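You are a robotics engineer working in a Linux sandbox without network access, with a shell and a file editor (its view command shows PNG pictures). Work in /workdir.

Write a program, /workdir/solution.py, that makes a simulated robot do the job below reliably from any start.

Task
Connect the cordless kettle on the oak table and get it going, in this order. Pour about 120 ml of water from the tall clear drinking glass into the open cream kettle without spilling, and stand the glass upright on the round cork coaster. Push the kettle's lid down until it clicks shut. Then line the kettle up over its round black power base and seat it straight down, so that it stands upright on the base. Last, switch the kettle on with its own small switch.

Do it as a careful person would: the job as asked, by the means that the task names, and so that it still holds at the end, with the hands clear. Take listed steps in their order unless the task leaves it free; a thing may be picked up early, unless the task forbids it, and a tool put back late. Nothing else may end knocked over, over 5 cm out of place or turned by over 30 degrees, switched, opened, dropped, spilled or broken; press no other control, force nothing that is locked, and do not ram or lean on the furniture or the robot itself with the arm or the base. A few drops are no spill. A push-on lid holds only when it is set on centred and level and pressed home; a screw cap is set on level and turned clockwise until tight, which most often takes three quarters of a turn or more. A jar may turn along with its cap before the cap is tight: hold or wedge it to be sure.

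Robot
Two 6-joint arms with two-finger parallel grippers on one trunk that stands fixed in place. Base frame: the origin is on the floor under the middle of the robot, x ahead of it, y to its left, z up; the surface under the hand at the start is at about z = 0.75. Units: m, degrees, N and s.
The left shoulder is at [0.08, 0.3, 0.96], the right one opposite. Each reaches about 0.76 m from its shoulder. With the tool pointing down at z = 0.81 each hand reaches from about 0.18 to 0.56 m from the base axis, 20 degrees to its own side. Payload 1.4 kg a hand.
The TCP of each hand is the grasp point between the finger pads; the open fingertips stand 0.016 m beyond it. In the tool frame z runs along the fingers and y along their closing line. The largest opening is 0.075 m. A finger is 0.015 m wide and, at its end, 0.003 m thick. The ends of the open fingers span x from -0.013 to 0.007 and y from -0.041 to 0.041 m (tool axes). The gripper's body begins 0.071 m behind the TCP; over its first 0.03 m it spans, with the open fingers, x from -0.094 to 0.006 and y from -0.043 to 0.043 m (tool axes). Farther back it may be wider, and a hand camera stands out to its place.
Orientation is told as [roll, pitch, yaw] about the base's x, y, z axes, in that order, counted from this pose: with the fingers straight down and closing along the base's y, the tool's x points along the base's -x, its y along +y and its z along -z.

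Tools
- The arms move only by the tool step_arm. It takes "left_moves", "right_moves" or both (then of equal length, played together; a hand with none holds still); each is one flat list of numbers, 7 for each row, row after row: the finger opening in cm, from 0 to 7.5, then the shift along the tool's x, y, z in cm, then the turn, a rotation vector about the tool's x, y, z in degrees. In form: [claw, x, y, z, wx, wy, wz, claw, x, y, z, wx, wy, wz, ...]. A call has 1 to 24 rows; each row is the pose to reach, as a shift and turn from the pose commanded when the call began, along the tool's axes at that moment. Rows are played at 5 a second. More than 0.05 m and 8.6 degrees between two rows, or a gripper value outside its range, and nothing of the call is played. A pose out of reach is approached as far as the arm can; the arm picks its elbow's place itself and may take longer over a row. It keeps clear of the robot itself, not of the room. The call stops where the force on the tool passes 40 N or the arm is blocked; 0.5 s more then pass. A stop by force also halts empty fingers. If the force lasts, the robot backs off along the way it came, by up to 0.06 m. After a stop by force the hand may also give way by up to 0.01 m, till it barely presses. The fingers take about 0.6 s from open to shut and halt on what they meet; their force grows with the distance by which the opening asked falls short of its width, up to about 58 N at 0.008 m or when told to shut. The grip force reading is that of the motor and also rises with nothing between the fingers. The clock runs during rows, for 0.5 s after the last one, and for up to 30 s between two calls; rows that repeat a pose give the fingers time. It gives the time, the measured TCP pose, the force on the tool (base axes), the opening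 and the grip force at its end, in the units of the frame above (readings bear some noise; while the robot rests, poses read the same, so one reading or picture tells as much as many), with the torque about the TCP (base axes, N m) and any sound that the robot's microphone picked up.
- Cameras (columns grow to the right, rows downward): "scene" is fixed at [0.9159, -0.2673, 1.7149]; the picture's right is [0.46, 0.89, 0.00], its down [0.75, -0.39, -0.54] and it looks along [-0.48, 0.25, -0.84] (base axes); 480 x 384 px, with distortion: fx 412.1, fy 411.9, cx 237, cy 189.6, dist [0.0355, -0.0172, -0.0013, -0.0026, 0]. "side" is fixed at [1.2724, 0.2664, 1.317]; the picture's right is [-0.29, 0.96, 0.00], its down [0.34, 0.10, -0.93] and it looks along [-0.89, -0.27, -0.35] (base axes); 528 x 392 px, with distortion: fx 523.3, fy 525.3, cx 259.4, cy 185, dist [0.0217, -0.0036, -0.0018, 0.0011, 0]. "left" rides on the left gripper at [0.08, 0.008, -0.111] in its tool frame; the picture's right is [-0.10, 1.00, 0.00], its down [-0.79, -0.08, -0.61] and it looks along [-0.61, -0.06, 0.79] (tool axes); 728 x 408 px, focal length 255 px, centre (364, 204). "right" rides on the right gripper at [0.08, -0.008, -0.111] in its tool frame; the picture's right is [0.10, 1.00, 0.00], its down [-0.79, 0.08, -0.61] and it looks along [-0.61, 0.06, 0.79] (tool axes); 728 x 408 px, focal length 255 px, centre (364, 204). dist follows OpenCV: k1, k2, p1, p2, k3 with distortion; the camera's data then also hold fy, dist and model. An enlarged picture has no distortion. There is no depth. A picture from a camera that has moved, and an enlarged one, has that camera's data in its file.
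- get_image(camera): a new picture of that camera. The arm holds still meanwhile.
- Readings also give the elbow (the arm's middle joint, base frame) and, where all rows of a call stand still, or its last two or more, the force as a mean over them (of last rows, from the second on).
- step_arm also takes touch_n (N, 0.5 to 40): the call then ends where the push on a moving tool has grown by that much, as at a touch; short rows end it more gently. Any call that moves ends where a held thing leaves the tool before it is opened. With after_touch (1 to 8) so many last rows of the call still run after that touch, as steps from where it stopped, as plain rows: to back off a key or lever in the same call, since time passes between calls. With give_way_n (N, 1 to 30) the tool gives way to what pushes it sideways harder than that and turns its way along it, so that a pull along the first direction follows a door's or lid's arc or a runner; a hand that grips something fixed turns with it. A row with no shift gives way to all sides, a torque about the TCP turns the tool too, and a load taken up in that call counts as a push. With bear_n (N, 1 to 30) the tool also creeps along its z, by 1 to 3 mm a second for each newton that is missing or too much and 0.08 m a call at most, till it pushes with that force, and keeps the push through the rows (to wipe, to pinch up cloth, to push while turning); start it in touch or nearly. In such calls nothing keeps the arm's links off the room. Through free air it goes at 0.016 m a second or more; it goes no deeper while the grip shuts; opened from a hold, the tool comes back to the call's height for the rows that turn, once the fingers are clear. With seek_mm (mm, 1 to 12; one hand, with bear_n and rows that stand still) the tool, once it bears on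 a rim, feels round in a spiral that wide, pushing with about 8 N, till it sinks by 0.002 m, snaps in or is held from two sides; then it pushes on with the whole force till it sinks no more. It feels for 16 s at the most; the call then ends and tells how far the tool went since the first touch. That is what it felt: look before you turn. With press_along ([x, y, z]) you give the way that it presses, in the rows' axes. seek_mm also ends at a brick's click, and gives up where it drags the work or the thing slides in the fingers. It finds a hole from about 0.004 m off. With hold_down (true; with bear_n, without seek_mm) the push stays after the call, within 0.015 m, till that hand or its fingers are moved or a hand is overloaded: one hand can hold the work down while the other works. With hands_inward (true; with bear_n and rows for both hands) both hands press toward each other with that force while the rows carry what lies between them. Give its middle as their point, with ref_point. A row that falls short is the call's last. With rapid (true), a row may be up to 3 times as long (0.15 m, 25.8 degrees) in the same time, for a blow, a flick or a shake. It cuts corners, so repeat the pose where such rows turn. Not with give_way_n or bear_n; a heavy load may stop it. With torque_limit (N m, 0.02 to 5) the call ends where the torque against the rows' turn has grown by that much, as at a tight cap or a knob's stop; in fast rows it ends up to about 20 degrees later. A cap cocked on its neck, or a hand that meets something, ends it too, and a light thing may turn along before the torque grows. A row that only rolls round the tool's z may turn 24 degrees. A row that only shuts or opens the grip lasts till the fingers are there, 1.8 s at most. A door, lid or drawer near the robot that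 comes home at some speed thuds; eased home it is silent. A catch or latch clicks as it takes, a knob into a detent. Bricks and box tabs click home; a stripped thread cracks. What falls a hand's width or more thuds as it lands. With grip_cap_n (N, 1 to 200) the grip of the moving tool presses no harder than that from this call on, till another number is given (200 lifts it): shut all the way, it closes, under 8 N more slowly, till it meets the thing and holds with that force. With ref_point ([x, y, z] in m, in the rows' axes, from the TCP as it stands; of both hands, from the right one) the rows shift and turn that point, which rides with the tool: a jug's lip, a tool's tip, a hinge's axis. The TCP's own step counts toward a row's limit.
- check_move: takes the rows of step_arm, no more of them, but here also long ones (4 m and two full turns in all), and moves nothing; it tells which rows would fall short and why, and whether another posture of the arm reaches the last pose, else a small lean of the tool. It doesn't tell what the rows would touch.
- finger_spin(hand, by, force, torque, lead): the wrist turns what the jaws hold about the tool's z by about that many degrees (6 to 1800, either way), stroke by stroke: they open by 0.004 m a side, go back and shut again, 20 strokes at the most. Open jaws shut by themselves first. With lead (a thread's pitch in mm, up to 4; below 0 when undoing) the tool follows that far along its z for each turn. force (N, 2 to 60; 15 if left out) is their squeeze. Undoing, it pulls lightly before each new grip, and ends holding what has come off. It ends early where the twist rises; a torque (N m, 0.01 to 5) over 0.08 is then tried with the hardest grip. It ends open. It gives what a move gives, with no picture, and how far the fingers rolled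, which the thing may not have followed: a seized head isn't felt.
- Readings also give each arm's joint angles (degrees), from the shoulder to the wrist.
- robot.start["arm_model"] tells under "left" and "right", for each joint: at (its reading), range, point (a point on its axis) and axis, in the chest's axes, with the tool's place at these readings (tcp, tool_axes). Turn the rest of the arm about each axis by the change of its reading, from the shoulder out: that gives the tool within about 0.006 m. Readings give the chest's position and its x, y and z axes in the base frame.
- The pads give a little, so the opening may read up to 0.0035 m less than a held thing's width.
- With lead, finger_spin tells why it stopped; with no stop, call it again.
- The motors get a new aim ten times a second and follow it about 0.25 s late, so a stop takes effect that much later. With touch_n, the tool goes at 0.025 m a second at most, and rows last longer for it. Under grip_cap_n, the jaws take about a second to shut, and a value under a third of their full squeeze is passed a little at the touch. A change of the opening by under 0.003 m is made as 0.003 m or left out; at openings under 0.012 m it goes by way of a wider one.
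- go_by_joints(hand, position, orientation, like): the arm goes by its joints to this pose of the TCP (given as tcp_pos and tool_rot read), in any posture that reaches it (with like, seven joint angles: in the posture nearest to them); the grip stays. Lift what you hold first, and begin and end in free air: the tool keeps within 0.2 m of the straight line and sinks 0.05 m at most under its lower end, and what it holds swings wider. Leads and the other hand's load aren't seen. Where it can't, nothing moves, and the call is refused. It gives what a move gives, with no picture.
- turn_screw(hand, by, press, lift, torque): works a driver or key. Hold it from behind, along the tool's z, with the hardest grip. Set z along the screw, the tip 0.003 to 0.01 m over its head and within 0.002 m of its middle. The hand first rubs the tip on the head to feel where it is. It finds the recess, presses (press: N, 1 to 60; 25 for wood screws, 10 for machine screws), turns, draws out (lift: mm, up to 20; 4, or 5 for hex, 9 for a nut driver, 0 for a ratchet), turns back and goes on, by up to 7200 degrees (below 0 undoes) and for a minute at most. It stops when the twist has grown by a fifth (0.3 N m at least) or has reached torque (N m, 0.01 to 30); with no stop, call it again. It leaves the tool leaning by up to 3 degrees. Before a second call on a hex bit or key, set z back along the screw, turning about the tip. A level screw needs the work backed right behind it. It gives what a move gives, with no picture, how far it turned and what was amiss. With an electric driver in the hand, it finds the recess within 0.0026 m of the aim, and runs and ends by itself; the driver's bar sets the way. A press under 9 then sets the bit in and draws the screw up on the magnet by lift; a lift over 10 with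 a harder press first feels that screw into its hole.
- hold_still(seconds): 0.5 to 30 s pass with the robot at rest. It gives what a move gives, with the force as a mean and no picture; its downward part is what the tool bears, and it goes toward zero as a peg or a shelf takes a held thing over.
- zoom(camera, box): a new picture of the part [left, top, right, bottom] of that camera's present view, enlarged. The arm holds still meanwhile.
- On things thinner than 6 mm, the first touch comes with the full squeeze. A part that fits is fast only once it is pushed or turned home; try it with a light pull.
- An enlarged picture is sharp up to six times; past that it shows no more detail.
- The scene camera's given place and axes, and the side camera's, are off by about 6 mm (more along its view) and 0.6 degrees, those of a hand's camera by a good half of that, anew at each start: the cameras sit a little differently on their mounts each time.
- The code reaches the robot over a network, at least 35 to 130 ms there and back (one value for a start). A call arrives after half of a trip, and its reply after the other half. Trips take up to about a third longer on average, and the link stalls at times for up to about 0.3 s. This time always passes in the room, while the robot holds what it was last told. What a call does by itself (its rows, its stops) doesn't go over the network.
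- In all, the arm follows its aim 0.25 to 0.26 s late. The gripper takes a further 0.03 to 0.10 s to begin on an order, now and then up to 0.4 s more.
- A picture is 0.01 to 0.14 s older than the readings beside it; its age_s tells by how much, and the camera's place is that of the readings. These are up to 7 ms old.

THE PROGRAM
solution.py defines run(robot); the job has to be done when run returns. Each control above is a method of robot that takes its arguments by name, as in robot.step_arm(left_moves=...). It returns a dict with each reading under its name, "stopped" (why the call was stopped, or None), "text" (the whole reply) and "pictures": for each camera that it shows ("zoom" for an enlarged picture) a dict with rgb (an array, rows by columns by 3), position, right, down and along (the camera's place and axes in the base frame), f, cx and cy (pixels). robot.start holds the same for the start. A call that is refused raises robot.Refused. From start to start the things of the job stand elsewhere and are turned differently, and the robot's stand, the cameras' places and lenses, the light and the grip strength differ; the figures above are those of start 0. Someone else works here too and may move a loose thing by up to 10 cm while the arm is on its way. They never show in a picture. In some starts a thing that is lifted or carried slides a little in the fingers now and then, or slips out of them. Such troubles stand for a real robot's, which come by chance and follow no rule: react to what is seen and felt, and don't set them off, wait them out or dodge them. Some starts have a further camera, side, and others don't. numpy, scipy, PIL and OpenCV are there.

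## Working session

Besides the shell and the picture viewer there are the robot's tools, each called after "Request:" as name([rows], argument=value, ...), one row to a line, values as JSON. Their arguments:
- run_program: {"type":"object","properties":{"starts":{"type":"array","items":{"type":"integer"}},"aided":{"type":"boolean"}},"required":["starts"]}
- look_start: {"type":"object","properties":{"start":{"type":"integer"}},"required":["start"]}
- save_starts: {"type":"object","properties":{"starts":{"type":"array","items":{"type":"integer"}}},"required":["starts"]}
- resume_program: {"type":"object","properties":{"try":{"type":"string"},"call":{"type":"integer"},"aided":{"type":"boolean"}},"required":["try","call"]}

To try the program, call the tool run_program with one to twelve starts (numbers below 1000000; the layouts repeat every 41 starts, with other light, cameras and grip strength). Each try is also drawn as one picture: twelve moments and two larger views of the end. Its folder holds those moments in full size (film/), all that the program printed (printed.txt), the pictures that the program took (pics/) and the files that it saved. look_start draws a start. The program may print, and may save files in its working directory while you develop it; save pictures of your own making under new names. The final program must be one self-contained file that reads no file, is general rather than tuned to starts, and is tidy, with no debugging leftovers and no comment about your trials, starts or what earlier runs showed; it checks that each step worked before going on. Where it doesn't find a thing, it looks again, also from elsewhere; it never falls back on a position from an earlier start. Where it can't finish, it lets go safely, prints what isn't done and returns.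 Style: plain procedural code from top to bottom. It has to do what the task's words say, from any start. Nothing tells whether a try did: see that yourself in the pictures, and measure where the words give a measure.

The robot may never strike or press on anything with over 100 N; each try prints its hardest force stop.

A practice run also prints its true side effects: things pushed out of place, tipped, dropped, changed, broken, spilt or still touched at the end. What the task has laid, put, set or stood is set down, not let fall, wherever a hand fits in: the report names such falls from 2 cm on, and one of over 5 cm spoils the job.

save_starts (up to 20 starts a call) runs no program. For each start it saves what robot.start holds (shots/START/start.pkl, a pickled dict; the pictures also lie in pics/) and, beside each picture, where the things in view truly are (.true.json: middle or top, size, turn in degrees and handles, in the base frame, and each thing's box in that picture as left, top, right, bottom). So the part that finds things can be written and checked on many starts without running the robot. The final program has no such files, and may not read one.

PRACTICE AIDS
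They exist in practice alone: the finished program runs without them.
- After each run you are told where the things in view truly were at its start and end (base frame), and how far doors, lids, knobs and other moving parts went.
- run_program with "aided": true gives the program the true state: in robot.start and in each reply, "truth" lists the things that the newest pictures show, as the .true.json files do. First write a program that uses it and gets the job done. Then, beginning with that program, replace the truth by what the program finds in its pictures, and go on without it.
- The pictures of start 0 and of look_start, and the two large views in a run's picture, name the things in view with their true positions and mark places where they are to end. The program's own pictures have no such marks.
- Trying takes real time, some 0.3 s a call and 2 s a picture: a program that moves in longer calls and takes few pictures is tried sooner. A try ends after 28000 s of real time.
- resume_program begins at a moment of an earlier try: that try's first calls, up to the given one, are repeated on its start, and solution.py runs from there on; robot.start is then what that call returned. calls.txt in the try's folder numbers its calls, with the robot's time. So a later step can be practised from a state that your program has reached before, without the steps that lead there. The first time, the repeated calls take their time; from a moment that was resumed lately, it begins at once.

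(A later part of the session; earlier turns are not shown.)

View /workdir/v/a.jpg

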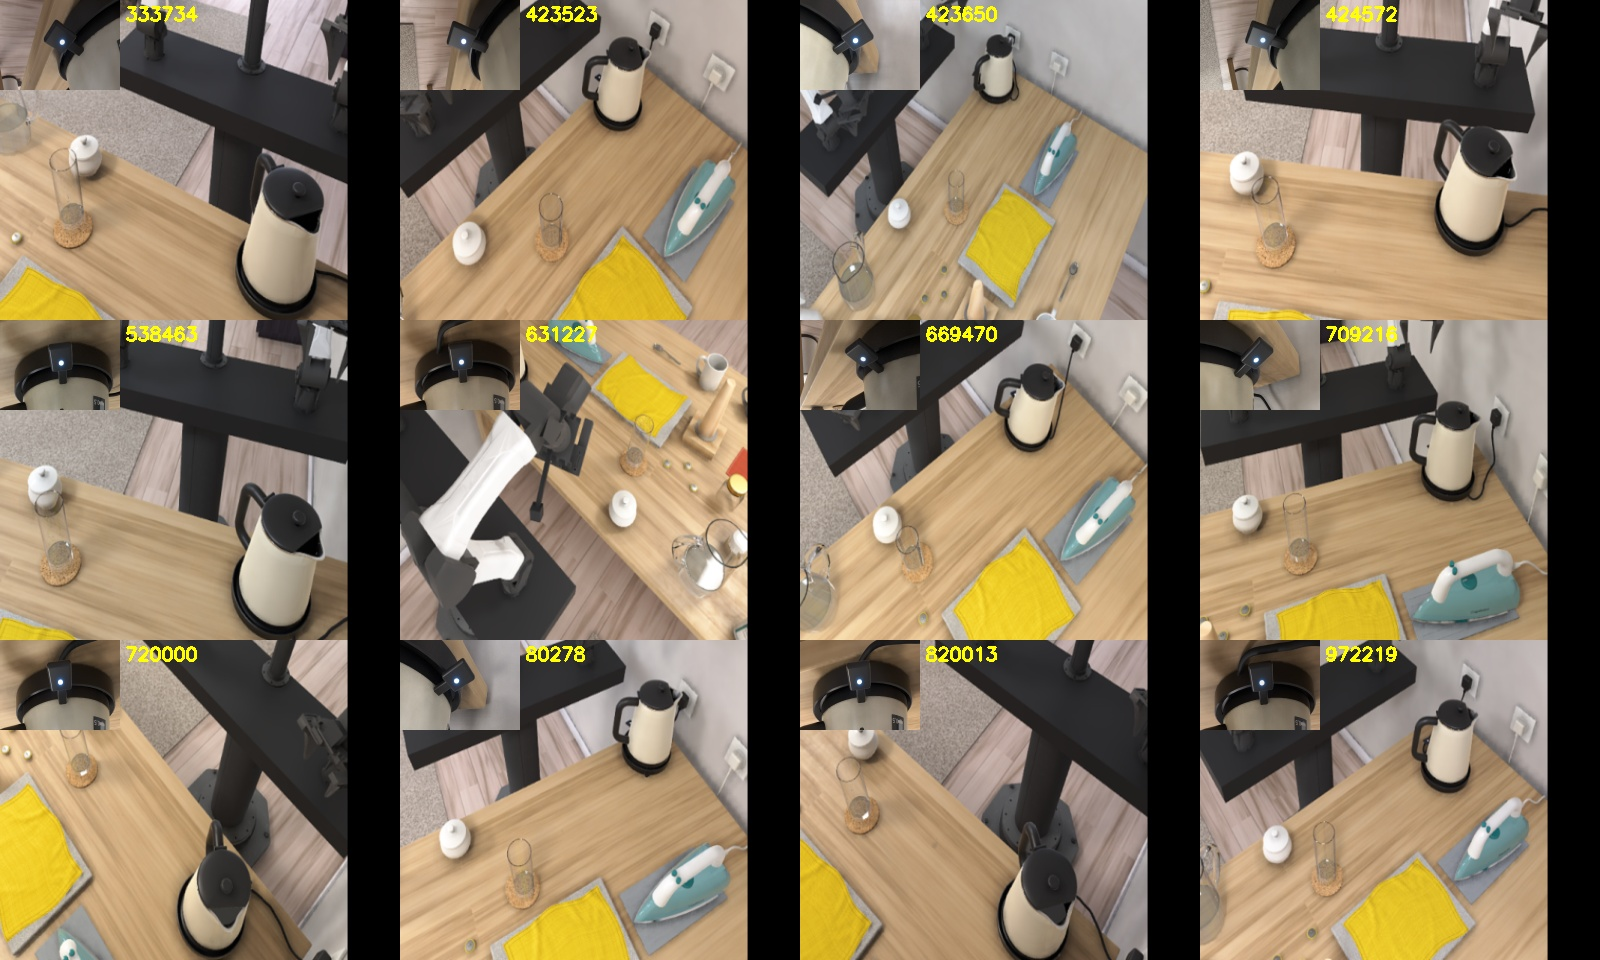

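Request:
run_program(starts=[26207,67500,180406,31320,476099,89085,612633,667045,909875,155579,769107,159532])

```text
start 26207: the program ran to its end; ended at 304 s after 223 calls; force stops 0; side effects: none; picture: runs/062_start26207/film.png
truly, at the start (base frame, m): tall glass middle [0.486, -0.117, 0.838], turned -151.0 degrees; kettle middle [0.523, 0.041, 0.848], turned 172.0 degrees; coaster middle [0.581, -0.295, 0.753], turned -94.0 degrees; kettle lid middle [0.501, 0.043, 1.006], turned to 81.8 degrees (shut 0.0, open 82.0); kettle base top [0.545, 0.313, 0.767], turned 65.0 degrees; kettle switch middle [0.512, 0.14, 0.772], turned to 0.0 degrees (shut 0.0, open 14.0); sugar bowl lid middle [0.43, -0.31, 0.826], turned 90.0 degrees; sugar bowl middle [0.43, -0.31, 0.782], turned 90.0 degrees; kettle base middle [0.545, 0.313, 0.761], turned 65.0 degrees; kettle base cord middle [0.468, 0.498, 0.773]; kettle plug middle [0.42, 0.558, 0.89], turned 0.0 degrees; water jug middle [0.45, -0.55, 0.855], turned 120.0 degrees; upholstery button middle [0.675, -0.34, 0.758], turned 90.0 degrees; upholstery button middle [0.67, -0.45, 0.758], turned 90.0 degrees; upholstery button middle [0.72, -0.4, 0.758], turned 90.0 degrees; iron plug middle [0.67, 0.558, 0.89], turned 0.0 degrees
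truly, at the end (base frame, m): tall glass middle [0.58, -0.297, 0.844], turned 128.0 degrees; kettle middle [0.526, 0.288, 0.864], turned -124.0 degrees; coaster middle [0.581, -0.295, 0.753], turned -94.0 degrees; kettle lid middle [0.542, 0.311, 0.965], turned to -0.0 degrees (shut 0.0, open 82.0); kettle base top [0.545, 0.313, 0.767], turned 65.0 degrees; kettle switch middle [0.434, 0.322, 0.779], turned to 14.0 degrees (shut 0.0, open 14.0); sugar bowl lid middle [0.43, -0.31, 0.826], turned 90.0 degrees; sugar bowl middle [0.43, -0.31, 0.782], turned 90.0 degrees; kettle plug middle [0.42, 0.558, 0.89], turned 0.0 degrees; water jug middle [0.45, -0.55, 0.855], turned 120.0 degrees; kettle base cord middle [0.468, 0.498, 0.773]; kettle base middle [0.545, 0.313, 0.761], turned 65.0 degrees
truly, parts that move: kettle lid turns from 0 (shut) to 82 (open) degrees: 81.8 at the start, -0 to 81.9 on the way, -0 at the end; kettle switch turns from 0 (shut) to 14 (open) degrees: 0 at the start, 0 to 14 on the way, 14 at the end; dial turns from 0 (shut) to 355 (open) degrees: 0 at the start, 0 to 0 on the way, 0 at the end; iron heat dial turns from 0 (shut) to 270 (open) degrees: 0 at the start, 0 to 0 on the way, 0 at the end
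Poured about 121 ml.
All steps are done.

start 67500: the program ran to its end; ended at 329 s after 252 calls; force stops 0; side effects: none; picture: runs/062_start67500/film.png
truly, at the start (base frame, m): tall glass middle [0.425, -0.142, 0.838], turned -123.0 degrees; kettle middle [0.534, 0.027, 0.848], turned -9.0 degrees; coaster middle [0.571, -0.249, 0.753], turned -95.0 degrees; kettle lid middle [0.556, 0.024, 1.006], turned to 81.8 degrees (shut 0.0, open 82.0); kettle base top [0.431, 0.411, 0.767], turned -111.0 degrees; kettle switch middle [0.543, -0.072, 0.772], turned to 0.0 degrees (shut 0.0, open 14.0); sugar bowl lid middle [0.43, -0.31, 0.826], turned 90.0 degrees; sugar bowl middle [0.43, -0.31, 0.782], turned 90.0 degrees; kettle base cord middle [0.426, 0.434, 0.793]; kettle base middle [0.431, 0.411, 0.761], turned -111.0 degrees; kettle plug middle [0.42, 0.558, 0.89], turned 0.0 degrees; water jug middle [0.45, -0.55, 0.855], turned 120.0 degrees; upholstery button middle [0.675, -0.34, 0.758], turned 90.0 degrees; upholstery button middle [0.72, -0.4, 0.758], turned 90.0 degrees; iron plug middle [0.67, 0.558, 0.89], turned 0.0 degrees; dial middle [0.6, -0.63, 0.798], turned to 0.0 degrees (shut 0.0, open 355.0)
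truly, at the end (base frame, m): tall glass middle [0.566, -0.247, 0.844], turned -141.0 degrees; kettle middle [0.406, 0.376, 0.869], turned -111.0 degrees; coaster middle [0.571, -0.249, 0.753], turned -95.0 degrees; kettle lid middle [0.407, 0.4, 0.971], turned to -0.0 degrees (shut 0.0, open 82.0); kettle base top [0.431, 0.411, 0.767], turned -111.0 degrees; kettle switch middle [0.318, 0.39, 0.774], turned to 14.0 degrees (shut 0.0, open 14.0); sugar bowl lid middle [0.43, -0.31, 0.826], turned 90.0 degrees; sugar bowl middle [0.43, -0.31, 0.782], turned 90.0 degrees; kettle plug middle [0.42, 0.558, 0.89], turned 0.0 degrees; kettle base cord middle [0.426, 0.438, 0.784]; kettle base middle [0.431, 0.411, 0.761], turned -111.0 degrees; water jug middle [0.45, -0.55, 0.855], turned 120.0 degrees
truly, parts that move: kettle lid turns from 0 (shut) to 82 (open) degrees: 81.8 at the start, -0 to 81.9 on the way, -0 at the end; kettle switch turns from 0 (shut) to 14 (open) degrees: 0 at the start, 0 to 14 on the way, 14 at the end; dial turns from 0 (shut) to 355 (open) degrees: 0 at the start, 0 to 0 on the way, 0 at the end; iron heat dial turns from 0 (shut) to 270 (open) degrees: 0 at the start, 0 to 0 on the way, 0 at the end
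Poured about 115 ml.
All steps are done.

start 180406: the program ran to its end; ended at 287 s after 218 calls; force stops 0; side effects: none; picture: runs/062_start180406/film.png
truly, at the start (base frame, m): tall glass middle [0.493, -0.153, 0.838], turned -103.0 degrees; kettle middle [0.532, 0.011, 0.848], turned 174.0 degrees; coaster middle [0.656, -0.29, 0.753], turned -175.0 degrees; kettle lid middle [0.51, 0.013, 1.006], turned to 81.8 degrees (shut 0.0, open 82.0); kettle base top [0.473, 0.271, 0.767], turned 95.0 degrees; kettle switch middle [0.517, 0.11, 0.772], turned to 0.0 degrees (shut 0.0, open 14.0); sugar bowl lid middle [0.48, -0.36, 0.826], turned 90.0 degrees; sugar bowl middle [0.48, -0.36, 0.782], turned 90.0 degrees; kettle base middle [0.473, 0.271, 0.761], turned 95.0 degrees; kettle base cord middle [0.441, 0.457, 0.773]; kettle plug middle [0.47, 0.508, 0.89], turned 0.0 degrees; water jug middle [0.5, -0.6, 0.855], turned 120.0 degrees; upholstery button middle [0.725, -0.39, 0.758], turned 90.0 degrees; iron plug middle [0.72, 0.508, 0.89], turned 0.0 degrees; upholstery button middle [0.72, -0.5, 0.758], turned 90.0 degrees; upholstery button middle [0.77, -0.45, 0.758], turned 90.0 degrees
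truly, at the end (base frame, m): tall glass middle [0.651, -0.291, 0.844], turned -173.0 degrees; kettle middle [0.454, 0.245, 0.864], turned -129.0 degrees; coaster middle [0.656, -0.29, 0.753], turned -175.0 degrees; kettle lid middle [0.472, 0.267, 0.965], turned to -0.0 degrees (shut 0.0, open 82.0); kettle base top [0.473, 0.271, 0.767], turned 95.0 degrees; kettle switch middle [0.365, 0.287, 0.779], turned to 14.0 degrees (shut 0.0, open 14.0); kettle plug middle [0.47, 0.508, 0.89], turned 0.0 degrees; sugar bowl lid middle [0.48, -0.36, 0.826], turned 90.0 degrees; sugar bowl middle [0.48, -0.36, 0.782], turned 90.0 degrees; kettle base middle [0.473, 0.271, 0.761], turned 95.0 degrees; kettle base cord middle [0.441, 0.457, 0.773]
truly, parts that move: kettle lid turns from 0 (shut) to 82 (open) degrees: 81.8 at the start, -0 to 81.8 on the way, -0 at the end; kettle switch turns from 0 (shut) to 14 (open) degrees: 0 at the start, 0 to 14 on the way, 14 at the end; iron heat dial turns from 0 (shut) to 270 (open) degrees: 0 at the start, 0 to 0 on the way, 0 at the end
Poured about 119 ml.
All steps are done.

start 31320: the program ran to its end; ended at 282 s after 227 calls; force stops 0; side effects: none; picture: runs/062_start31320/film.png
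truly, at the start (base frame, m): tall glass middle [0.483, -0.263, 0.838], turned 168.0 degrees; kettle middle [0.532, 0.006, 0.848], turned -18.0 degrees; coaster middle [0.644, -0.334, 0.753], turned -90.0 degrees; kettle lid middle [0.553, 0.0, 1.006], turned to 81.8 degrees (shut 0.0, open 82.0); kettle base top [0.524, 0.286, 0.767], turned 28.0 degrees; kettle switch middle [0.525, -0.093, 0.772], turned to 0.0 degrees (shut 0.0, open 14.0); kettle base middle [0.524, 0.286, 0.761], turned 28.0 degrees; sugar bowl lid middle [0.48, -0.36, 0.826], turned 90.0 degrees; kettle plug middle [0.47, 0.508, 0.89], turned 0.0 degrees; sugar bowl middle [0.48, -0.36, 0.782], turned 90.0 degrees; kettle base cord middle [0.52, 0.455, 0.774]; water jug middle [0.5, -0.6, 0.855], turned 120.0 degrees; iron plug middle [0.72, 0.508, 0.89], turned 0.0 degrees; upholstery button middle [0.725, -0.39, 0.758], turned 90.0 degrees
truly, at the end (base frame, m): tall glass middle [0.642, -0.336, 0.844], turned 162.0 degrees; kettle middle [0.506, 0.262, 0.864], turned -124.0 degrees; coaster middle [0.644, -0.334, 0.753], turned -90.0 degrees; kettle lid middle [0.523, 0.284, 0.965], turned to -0.0 degrees (shut 0.0, open 82.0); kettle base top [0.524, 0.286, 0.767], turned 28.0 degrees; kettle switch middle [0.414, 0.296, 0.779], turned to 14.0 degrees (shut 0.0, open 14.0); kettle plug middle [0.47, 0.508, 0.89], turned 0.0 degrees; sugar bowl lid middle [0.48, -0.36, 0.826], turned 90.0 degrees; sugar bowl middle [0.48, -0.36, 0.782], turned 90.0 degrees; kettle base middle [0.524, 0.286, 0.761], turned 28.0 degrees; kettle base cord middle [0.52, 0.455, 0.774]
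truly, parts that move: kettle lid turns from 0 (shut) to 82 (open) degrees: 81.8 at the start, -0 to 81.9 on the way, -0 at the end; kettle switch turns from 0 (shut) to 14 (open) degrees: 0 at the start, 0 to 14 on the way, 14 at the end; iron heat dial turns from 0 (shut) to 270 (open) degrees: 0 at the start, 0 to 0 on the way, 0 at the end
Poured about 122 ml.
All steps are done.

start 476099: the program ran to its end; ended at 277 s after 218 calls; force stops 0; side effects: none; picture: runs/062_start476099/film.png
truly, at the start (base frame, m): tall glass middle [0.354, -0.251, 0.838], turned 39.0 degrees; kettle middle [0.466, 0.012, 0.848], turned -5.0 degrees; coaster middle [0.491, -0.145, 0.753], turned -87.0 degrees; kettle lid middle [0.488, 0.011, 1.006], turned to 81.8 degrees (shut 0.0, open 82.0); kettle base top [0.434, 0.288, 0.767], turned 50.0 degrees; kettle switch middle [0.481, -0.086, 0.772], turned to 0.0 degrees (shut 0.0, open 14.0); sugar bowl lid middle [0.33, -0.36, 0.826], turned 90.0 degrees; kettle base middle [0.434, 0.288, 0.761], turned 50.0 degrees; sugar bowl middle [0.33, -0.36, 0.782], turned 90.0 degrees; kettle base cord middle [0.376, 0.46, 0.773]; kettle plug middle [0.32, 0.508, 0.89], turned 0.0 degrees; upholstery button middle [0.575, -0.39, 0.758], turned 90.0 degrees; iron plug middle [0.57, 0.508, 0.89], turned 0.0 degrees; upholstery button middle [0.57, -0.5, 0.758], turned 90.0 degrees; upholstery button middle [0.62, -0.45, 0.758], turned 90.0 degrees; water jug middle [0.35, -0.6, 0.855], turned 120.0 degrees
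truly, at the end (base frame, m): tall glass middle [0.493, -0.148, 0.844], turned 122.0 degrees; kettle middle [0.417, 0.26, 0.864], turned -125.0 degrees; coaster middle [0.491, -0.145, 0.753], turned -87.0 degrees; kettle lid middle [0.434, 0.282, 0.965], turned to -0.0 degrees (shut 0.0, open 82.0); kettle base top [0.434, 0.288, 0.767], turned 50.0 degrees; kettle switch middle [0.325, 0.294, 0.779], turned to 14.0 degrees (shut 0.0, open 14.0); sugar bowl lid middle [0.33, -0.36, 0.826], turned 90.0 degrees; kettle plug middle [0.32, 0.508, 0.89], turned 0.0 degrees; sugar bowl middle [0.33, -0.36, 0.782], turned 90.0 degrees; kettle base middle [0.434, 0.288, 0.761], turned 50.0 degrees; kettle base cord middle [0.376, 0.46, 0.773]; water jug middle [0.35, -0.6, 0.855], turned 120.0 degrees; iron plug middle [0.57, 0.508, 0.89], turned 0.0 degrees
truly, parts that move: kettle lid turns from 0 (shut) to 82 (open) degrees: 81.8 at the start, -0 to 82 on the way, -0 at the end; kettle switch turns from 0 (shut) to 14 (open) degrees: 0 at the start, 0 to 14 on the way, 14 at the end; iron heat dial turns from 0 (shut) to 270 (open) degrees: 0 at the start, 0 to 0 on the way, 0 at the end
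Poured about 119 ml.
All steps are done.

start 89085: the program ran to its end; ended at 280 s after 219 calls; force stops 0; side effects: none; picture: runs/062_start89085/film.png
truly, at the start (base frame, m): tall glass middle [0.388, -0.167, 0.838], turned 57.0 degrees; kettle middle [0.485, 0.006, 0.848], turned -4.0 degrees; coaster middle [0.566, -0.181, 0.753], turned 174.0 degrees; kettle lid middle [0.507, 0.005, 1.006], turned to 81.8 degrees (shut 0.0, open 82.0); kettle base top [0.452, 0.348, 0.767], turned 3.0 degrees; kettle switch middle [0.502, -0.092, 0.772], turned to 0.0 degrees (shut 0.0, open 14.0); sugar bowl lid middle [0.38, -0.36, 0.826], turned 90.0 degrees; sugar bowl middle [0.38, -0.36, 0.782], turned 90.0 degrees; kettle base middle [0.452, 0.348, 0.761], turned 3.0 degrees; kettle plug middle [0.37, 0.508, 0.89], turned 0.0 degrees; kettle base cord middle [0.458, 0.467, 0.779]; upholstery button middle [0.625, -0.39, 0.758], turned 90.0 degrees; iron plug middle [0.62, 0.508, 0.89], turned 0.0 degrees; water jug middle [0.4, -0.6, 0.855], turned 120.0 degrees; upholstery button middle [0.62, -0.5, 0.758], turned 90.0 degrees; upholstery button middle [0.67, -0.45, 0.758], turned 90.0 degrees
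truly, at the end (base frame, m): tall glass middle [0.565, -0.179, 0.844], turned 22.0 degrees; kettle middle [0.436, 0.321, 0.864], turned -119.0 degrees; coaster middle [0.566, -0.181, 0.753], turned 174.0 degrees; kettle lid middle [0.45, 0.345, 0.965], turned to -0.0 degrees (shut 0.0, open 82.0); kettle base top [0.452, 0.348, 0.767], turned 3.0 degrees; kettle switch middle [0.341, 0.347, 0.779], turned to 14.0 degrees (shut 0.0, open 14.0); sugar bowl lid middle [0.38, -0.36, 0.826], turned 90.0 degrees; kettle plug middle [0.37, 0.508, 0.89], turned 0.0 degrees; sugar bowl middle [0.38, -0.36, 0.782], turned 90.0 degrees; kettle base middle [0.452, 0.348, 0.761], turned 3.0 degrees; kettle base cord middle [0.458, 0.467, 0.779]; water jug middle [0.4, -0.6, 0.855], turned 120.0 degrees
truly, parts that move: kettle lid turns from 0 (shut) to 82 (open) degrees: 81.8 at the start, -0 to 82 on the way, -0 at the end; kettle switch turns from 0 (shut) to 14 (open) degrees: 0 at the start, 0 to 14 on the way, 14 at the end; iron heat dial turns from 0 (shut) to 270 (open) degrees: 0 at the start, 0 to 0 on the way, 0 at the end
Poured about 115 ml.
All steps are done.

start 612633: the program ran to its end; ended at 316 s after 239 calls; force stops 0; side effects: none; picture: runs/062_start612633/film.png
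truly, at the start (base frame, m): tall glass middle [0.447, -0.252, 0.838], turned 32.0 degrees; kettle middle [0.458, -0.088, 0.848], turned 169.0 degrees; coaster middle [0.604, -0.29, 0.753], turned 170.0 degrees; kettle lid middle [0.437, -0.084, 1.006], turned to 81.8 degrees (shut 0.0, open 82.0); kettle base top [0.44, 0.253, 0.767], turned 61.0 degrees; kettle switch middle [0.454, 0.012, 0.772], turned to 0.0 degrees (shut 0.0, open 14.0); kettle base middle [0.44, 0.253, 0.761], turned 61.0 degrees; kettle plug middle [0.42, 0.458, 0.89], turned 0.0 degrees; kettle base cord middle [0.402, 0.417, 0.774]; sugar bowl lid middle [0.43, -0.41, 0.826], turned 90.0 degrees; sugar bowl middle [0.43, -0.41, 0.782], turned 90.0 degrees; iron plug middle [0.67, 0.458, 0.89], turned 0.0 degrees; water jug middle [0.45, -0.65, 0.855], turned 120.0 degrees; upholstery button middle [0.675, -0.44, 0.758], turned 90.0 degrees
truly, at the end (base frame, m): tall glass middle [0.602, -0.29, 0.844], turned 55.0 degrees; kettle middle [0.416, 0.232, 0.864], turned -134.0 degrees; coaster middle [0.604, -0.29, 0.753], turned 170.0 degrees; kettle lid middle [0.436, 0.251, 0.965], turned to -0.0 degrees (shut 0.0, open 82.0); kettle base top [0.44, 0.253, 0.767], turned 61.0 degrees; kettle switch middle [0.331, 0.281, 0.779], turned to 14.0 degrees (shut 0.0, open 14.0); kettle plug middle [0.42, 0.458, 0.89], turned 0.0 degrees; sugar bowl lid middle [0.43, -0.41, 0.826], turned 90.0 degrees; kettle base cord middle [0.402, 0.417, 0.774]; sugar bowl middle [0.43, -0.41, 0.782], turned 90.0 degrees; kettle base middle [0.44, 0.253, 0.761], turned 61.0 degrees
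truly, parts that move: kettle lid turns from 0 (shut) to 82 (open) degrees: 81.8 at the start, -0 to 82 on the way, -0 at the end; kettle switch turns from 0 (shut) to 14 (open) degrees: 0 at the start, 0 to 14 on the way, 14 at the end; iron heat dial turns from 0 (shut) to 270 (open) degrees: 0 at the start, 0 to 0 on the way, 0 at the end
Poured about 124 ml.
All steps are done.

start 667045: the program ran to its end; ended at 275 s after 220 calls; force stops 0; side effects: none; picture: runs/062_start667045/film.png
truly, at the start (base frame, m): tall glass middle [0.333, -0.128, 0.838], turned -140.0 degrees; kettle middle [0.468, 0.035, 0.848], turned -4.0 degrees; coaster middle [0.476, -0.135, 0.753], turned -103.0 degrees; kettle lid middle [0.49, 0.034, 1.006], turned to 81.8 degrees (shut 0.0, open 82.0); kettle base top [0.443, 0.325, 0.767], turned 13.0 degrees; kettle switch middle [0.485, -0.063, 0.772], turned to 0.0 degrees (shut 0.0, open 14.0); sugar bowl lid middle [0.33, -0.31, 0.826], turned 90.0 degrees; sugar bowl middle [0.33, -0.31, 0.782], turned 90.0 degrees; kettle base middle [0.443, 0.325, 0.761], turned 13.0 degrees; kettle base cord middle [0.423, 0.473, 0.793]; upholstery button middle [0.575, -0.34, 0.758], turned 90.0 degrees; water jug middle [0.35, -0.55, 0.855], turned 120.0 degrees; upholstery button middle [0.62, -0.4, 0.758], turned 90.0 degrees; iron plug middle [0.57, 0.558, 0.89], turned 0.0 degrees; lid middle [0.61, -0.55, 0.839], turned 90.0 degrees; button jar middle [0.61, -0.55, 0.796], turned 90.0 degrees
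truly, at the end (base frame, m): tall glass middle [0.476, -0.138, 0.844], turned -152.0 degrees; kettle middle [0.428, 0.299, 0.864], turned -119.0 degrees; coaster middle [0.476, -0.135, 0.753], turned -103.0 degrees; kettle lid middle [0.442, 0.323, 0.965], turned to -0.0 degrees (shut 0.0, open 82.0); kettle base top [0.443, 0.325, 0.767], turned 13.0 degrees; kettle switch middle [0.333, 0.324, 0.779], turned to 14.0 degrees (shut 0.0, open 14.0); sugar bowl lid middle [0.33, -0.31, 0.826], turned 90.0 degrees; sugar bowl middle [0.33, -0.31, 0.782], turned 90.0 degrees; kettle plug middle [0.32, 0.558, 0.89], turned 0.0 degrees; water jug middle [0.35, -0.55, 0.855], turned 120.0 degrees; kettle base middle [0.443, 0.325, 0.761], turned 13.0 degrees; kettle base cord middle [0.423, 0.473, 0.793]
truly, parts that move: kettle lid turns from 0 (shut) to 82 (open) degrees: 81.8 at the start, -0 to 81.9 on the way, -0 at the end; kettle switch turns from 0 (shut) to 14 (open) degrees: 0 at the start, 0 to 14 on the way, 14 at the end; dial turns from 0 (shut) to 355 (open) degrees: 0 at the start, 0 to 0 on the way, 0 at the end; iron heat dial turns from 0 (shut) to 270 (open) degrees: 0 at the start, 0 to 0 on the way, 0 at the end
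Poured about 120 ml.
All steps are done.

start 909875: the program ran to its end; ended at 339 s after 267 calls; force stops 0; side effects: none; picture: runs/062_start909875/film.png
truly, at the start (base frame, m): tall glass middle [0.393, -0.133, 0.838], turned -177.0 degrees; kettle middle [0.531, 0.001, 0.848], turned 3.0 degrees; coaster middle [0.578, -0.216, 0.753], turned -17.0 degrees; kettle lid middle [0.553, 0.003, 1.006], turned to 81.8 degrees (shut 0.0, open 82.0); kettle base top [0.431, 0.411, 0.767], turned -150.0 degrees; kettle switch middle [0.56, -0.094, 0.772], turned to 0.0 degrees (shut 0.0, open 14.0); sugar bowl lid middle [0.43, -0.31, 0.826], turned 90.0 degrees; sugar bowl middle [0.43, -0.31, 0.782], turned 90.0 degrees; kettle base cord middle [0.381, 0.441, 0.791]; kettle base middle [0.431, 0.411, 0.761], turned -150.0 degrees; kettle plug middle [0.42, 0.558, 0.89], turned 0.0 degrees; water jug middle [0.45, -0.55, 0.855], turned 120.0 degrees; upholstery button middle [0.675, -0.34, 0.758], turned 90.0 degrees; iron plug middle [0.67, 0.558, 0.89], turned 0.0 degrees; dial middle [0.6, -0.63, 0.798], turned to 0.0 degrees (shut 0.0, open 355.0); lid middle [0.71, -0.55, 0.839], turned 90.0 degrees
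truly, at the end (base frame, m): tall glass middle [0.574, -0.213, 0.844], turned -171.0 degrees; kettle middle [0.426, 0.38, 0.866], turned -112.0 degrees; coaster middle [0.578, -0.216, 0.753], turned -17.0 degrees; kettle lid middle [0.44, 0.402, 0.968], turned to -0.0 degrees (shut 0.0, open 82.0); kettle base top [0.43, 0.412, 0.767], turned -151.0 degrees; kettle switch middle [0.326, 0.397, 0.784], turned to 14.0 degrees (shut 0.0, open 14.0); sugar bowl lid middle [0.43, -0.31, 0.826], turned 90.0 degrees; sugar bowl middle [0.43, -0.31, 0.782], turned 90.0 degrees; kettle base cord middle [0.382, 0.445, 0.784]; kettle plug middle [0.42, 0.558, 0.89], turned 0.0 degrees; kettle base middle [0.43, 0.412, 0.761], turned -151.0 degrees; water jug middle [0.45, -0.55, 0.855], turned 120.0 degrees
truly, parts that move: kettle lid turns from 0 (shut) to 82 (open) degrees: 81.8 at the start, -0 to 82 on the way, -0 at the end; kettle switch turns from 0 (shut) to 14 (open) degrees: 0 at the start, 0 to 14 on the way, 14 at the end; dial turns from 0 (shut) to 355 (open) degrees: 0 at the start, 0 to 0 on the way, 0 at the end; iron heat dial turns from 0 (shut) to 270 (open) degrees: 0 at the start, 0 to 0 on the way, 0 at the end
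Poured about 118 ml.
All steps are done.

start 155579: the program ran to its end; ended at 250 s after 201 calls; force stops 0; side effects: none; picture: runs/062_start155579/film.png
truly, at the start (base frame, m): tall glass middle [0.442, -0.168, 0.838], turned -31.0 degrees; kettle middle [0.506, 0.049, 0.848], turned 10.0 degrees; coaster middle [0.623, -0.196, 0.753], turned 172.0 degrees; kettle lid middle [0.527, 0.054, 1.006], turned to 81.8 degrees (shut 0.0, open 82.0); kettle base top [0.481, 0.361, 0.767], turned -89.0 degrees; kettle switch middle [0.546, -0.042, 0.772], turned to 0.0 degrees (shut 0.0, open 14.0); sugar bowl lid middle [0.48, -0.36, 0.826], turned 90.0 degrees; sugar bowl middle [0.48, -0.36, 0.782], turned 90.0 degrees; kettle base middle [0.481, 0.361, 0.761], turned -89.0 degrees; kettle base cord middle [0.511, 0.38, 0.799]; kettle plug middle [0.47, 0.508, 0.89], turned 0.0 degrees; water jug middle [0.5, -0.6, 0.855], turned 120.0 degrees; upholstery button middle [0.725, -0.39, 0.758], turned 90.0 degrees; iron plug middle [0.72, 0.508, 0.89], turned 0.0 degrees
truly, at the end (base frame, m): tall glass middle [0.621, -0.191, 0.844], turned -60.0 degrees; kettle middle [0.465, 0.341, 0.868], turned -111.0 degrees; coaster middle [0.623, -0.196, 0.753], turned 172.0 degrees; kettle lid middle [0.467, 0.364, 0.97], turned to -0.0 degrees (shut 0.0, open 82.0); kettle base top [0.48, 0.371, 0.767], turned -83.0 degrees; kettle switch middle [0.375, 0.356, 0.775], turned to 14.0 degrees (shut 0.0, open 14.0); sugar bowl lid middle [0.48, -0.36, 0.826], turned 90.0 degrees; kettle plug middle [0.47, 0.508, 0.89], turned 0.0 degrees; sugar bowl middle [0.48, -0.36, 0.782], turned 90.0 degrees; kettle base middle [0.48, 0.371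, 0.761], turned -83.0 degrees; kettle base cord middle [0.509, 0.397, 0.785]
truly, parts that move: kettle lid turns from 0 (shut) to 82 (open) degrees: 81.8 at the start, -0 to 82 on the way, -0 at the end; kettle switch turns from 0 (shut) to 14 (open) degrees: 0 at the start, 0 to 14 on the way, 14 at the end; iron heat dial turns from 0 (shut) to 270 (open) degrees: 0 at the start, 0 to 0 on the way, 0 at the end
Poured about 117 ml.
All steps are done.

start 769107: the program ran to its end; ended at 278 s after 224 calls; force stops 0; side effects: none; picture: runs/062_start769107/film.png
truly, at the start (base frame, m): tall glass middle [0.342, -0.243, 0.838], turned 50.0 degrees; kettle middle [0.502, 0.007, 0.848], turned -163.0 degrees; coaster middle [0.543, -0.234, 0.753], turned 143.0 degrees; kettle lid middle [0.481, 0.0, 1.006], turned to 81.8 degrees (shut 0.0, open 82.0); kettle base top [0.51, 0.313, 0.767], turned 2.0 degrees; kettle switch middle [0.45, 0.092, 0.772], turned to 0.0 degrees (shut 0.0, open 14.0); sugar bowl lid middle [0.38, -0.36, 0.826], turned 90.0 degrees; sugar bowl middle [0.38, -0.36, 0.782], turned 90.0 degrees; kettle base middle [0.51, 0.313, 0.761], turned 2.0 degrees; kettle base cord middle [0.486, 0.433, 0.797]; kettle plug middle [0.37, 0.508, 0.89], turned 0.0 degrees; upholstery button middle [0.625, -0.39, 0.758], turned 90.0 degrees; iron plug middle [0.62, 0.508, 0.89], turned 0.0 degrees; water jug middle [0.4, -0.6, 0.855], turned 120.0 degrees; upholstery button middle [0.62, -0.5, 0.758], turned 90.0 degrees; upholstery button middle [0.67, -0.45, 0.758], turned 90.0 degrees
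truly, at the end (base frame, m): tall glass middle [0.539, -0.239, 0.844], turned 71.0 degrees; kettle middle [0.494, 0.288, 0.864], turned -119.0 degrees; coaster middle [0.543, -0.234, 0.753], turned 143.0 degrees; kettle lid middle [0.508, 0.312, 0.965], turned to -0.0 degrees (shut 0.0, open 82.0); kettle base top [0.51, 0.313, 0.767], turned 2.0 degrees; kettle switch middle [0.399, 0.314, 0.779], turned to 14.0 degrees (shut 0.0, open 14.0); sugar bowl lid middle [0.38, -0.36, 0.826], turned 90.0 degrees; kettle plug middle [0.37, 0.508, 0.89], turned 0.0 degrees; sugar bowl middle [0.38, -0.36, 0.782], turned 90.0 degrees; kettle base cord middle [0.486, 0.433, 0.797]; kettle base middle [0.51, 0.313, 0.761], turned 2.0 degrees; water jug middle [0.4, -0.6, 0.855], turned 120.0 degrees
truly, parts that move: kettle lid turns from 0 (shut) to 82 (open) degrees: 81.8 at the start, -0 to 81.9 on the way, -0 at the end; kettle switch turns from 0 (shut) to 14 (open) degrees: 0 at the start, 0 to 14 on the way, 14 at the end; iron heat dial turns from 0 (shut) to 270 (open) degrees: 0 at the start, 0 to 0 on the way, 0 at the end
Poured about 115 ml.
All steps are done.

start 159532: the simulator could not run this start; take another
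```

```bash
cd /workdir; python - <<'E'
import cv2,glob,numpy as np
rows=[]
for s in (67500,155579,909875):
    d=f'runs/062_start{s}'
    fs=sorted(glob.glob(d+'/pics/*'+'.png'))
    L=[f for f in fs if f.endswith('left.png')]
    film=sorted(glob.glob(d+'/film/*.png'))
    a=cv2.imread(L[0]); b=cv2.imread(film[-1]); c=cv2.imread(film[-2])
    print(s,len(fs),L[:3],[f.split('/')[-1] for f in film[-3:]],a.shape,b.shape)
    rows.append(np.hstack([cv2.resize(x,(int(x.shape[1]*380/x.shape[0]),380)) for x in (a,b,c)]))
w=max(r.shape[1] for r in rows)
cv2.imwrite('v/a.jpg',np.vstack([np.pad(r,((0,0),(0,w-r.shape[1]),(0,0))) for r in rows]))
E
```

```text
67500 135 ['runs/062_start67500/pics/000_left.png', 'runs/062_start67500/pics/013_left.png', 'runs/062_start67500/pics/031_left.png'] ['09_234s.png', '10_277s.png', '11_329s.png'] (408, 728, 3) (400, 640, 3)
155579 107 ['runs/062_start155579/pics/000_left.png', 'runs/062_start155579/pics/013_left.png', 'runs/062_start155579/pics/031_left.png'] ['09_197s.png', '10_224s.png', '11_250s.png'] (408, 728, 3) (400, 640, 3)
909875 141 ['runs/062_start909875/pics/000_left.png', 'runs/062_start909875/pics/013_left.png', 'runs/062_start909875/pics/031_left.png'] ['09_241s.png', '10_290s.png', '11_339s.png'] (408, 728, 3) (400, 640, 3)
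```

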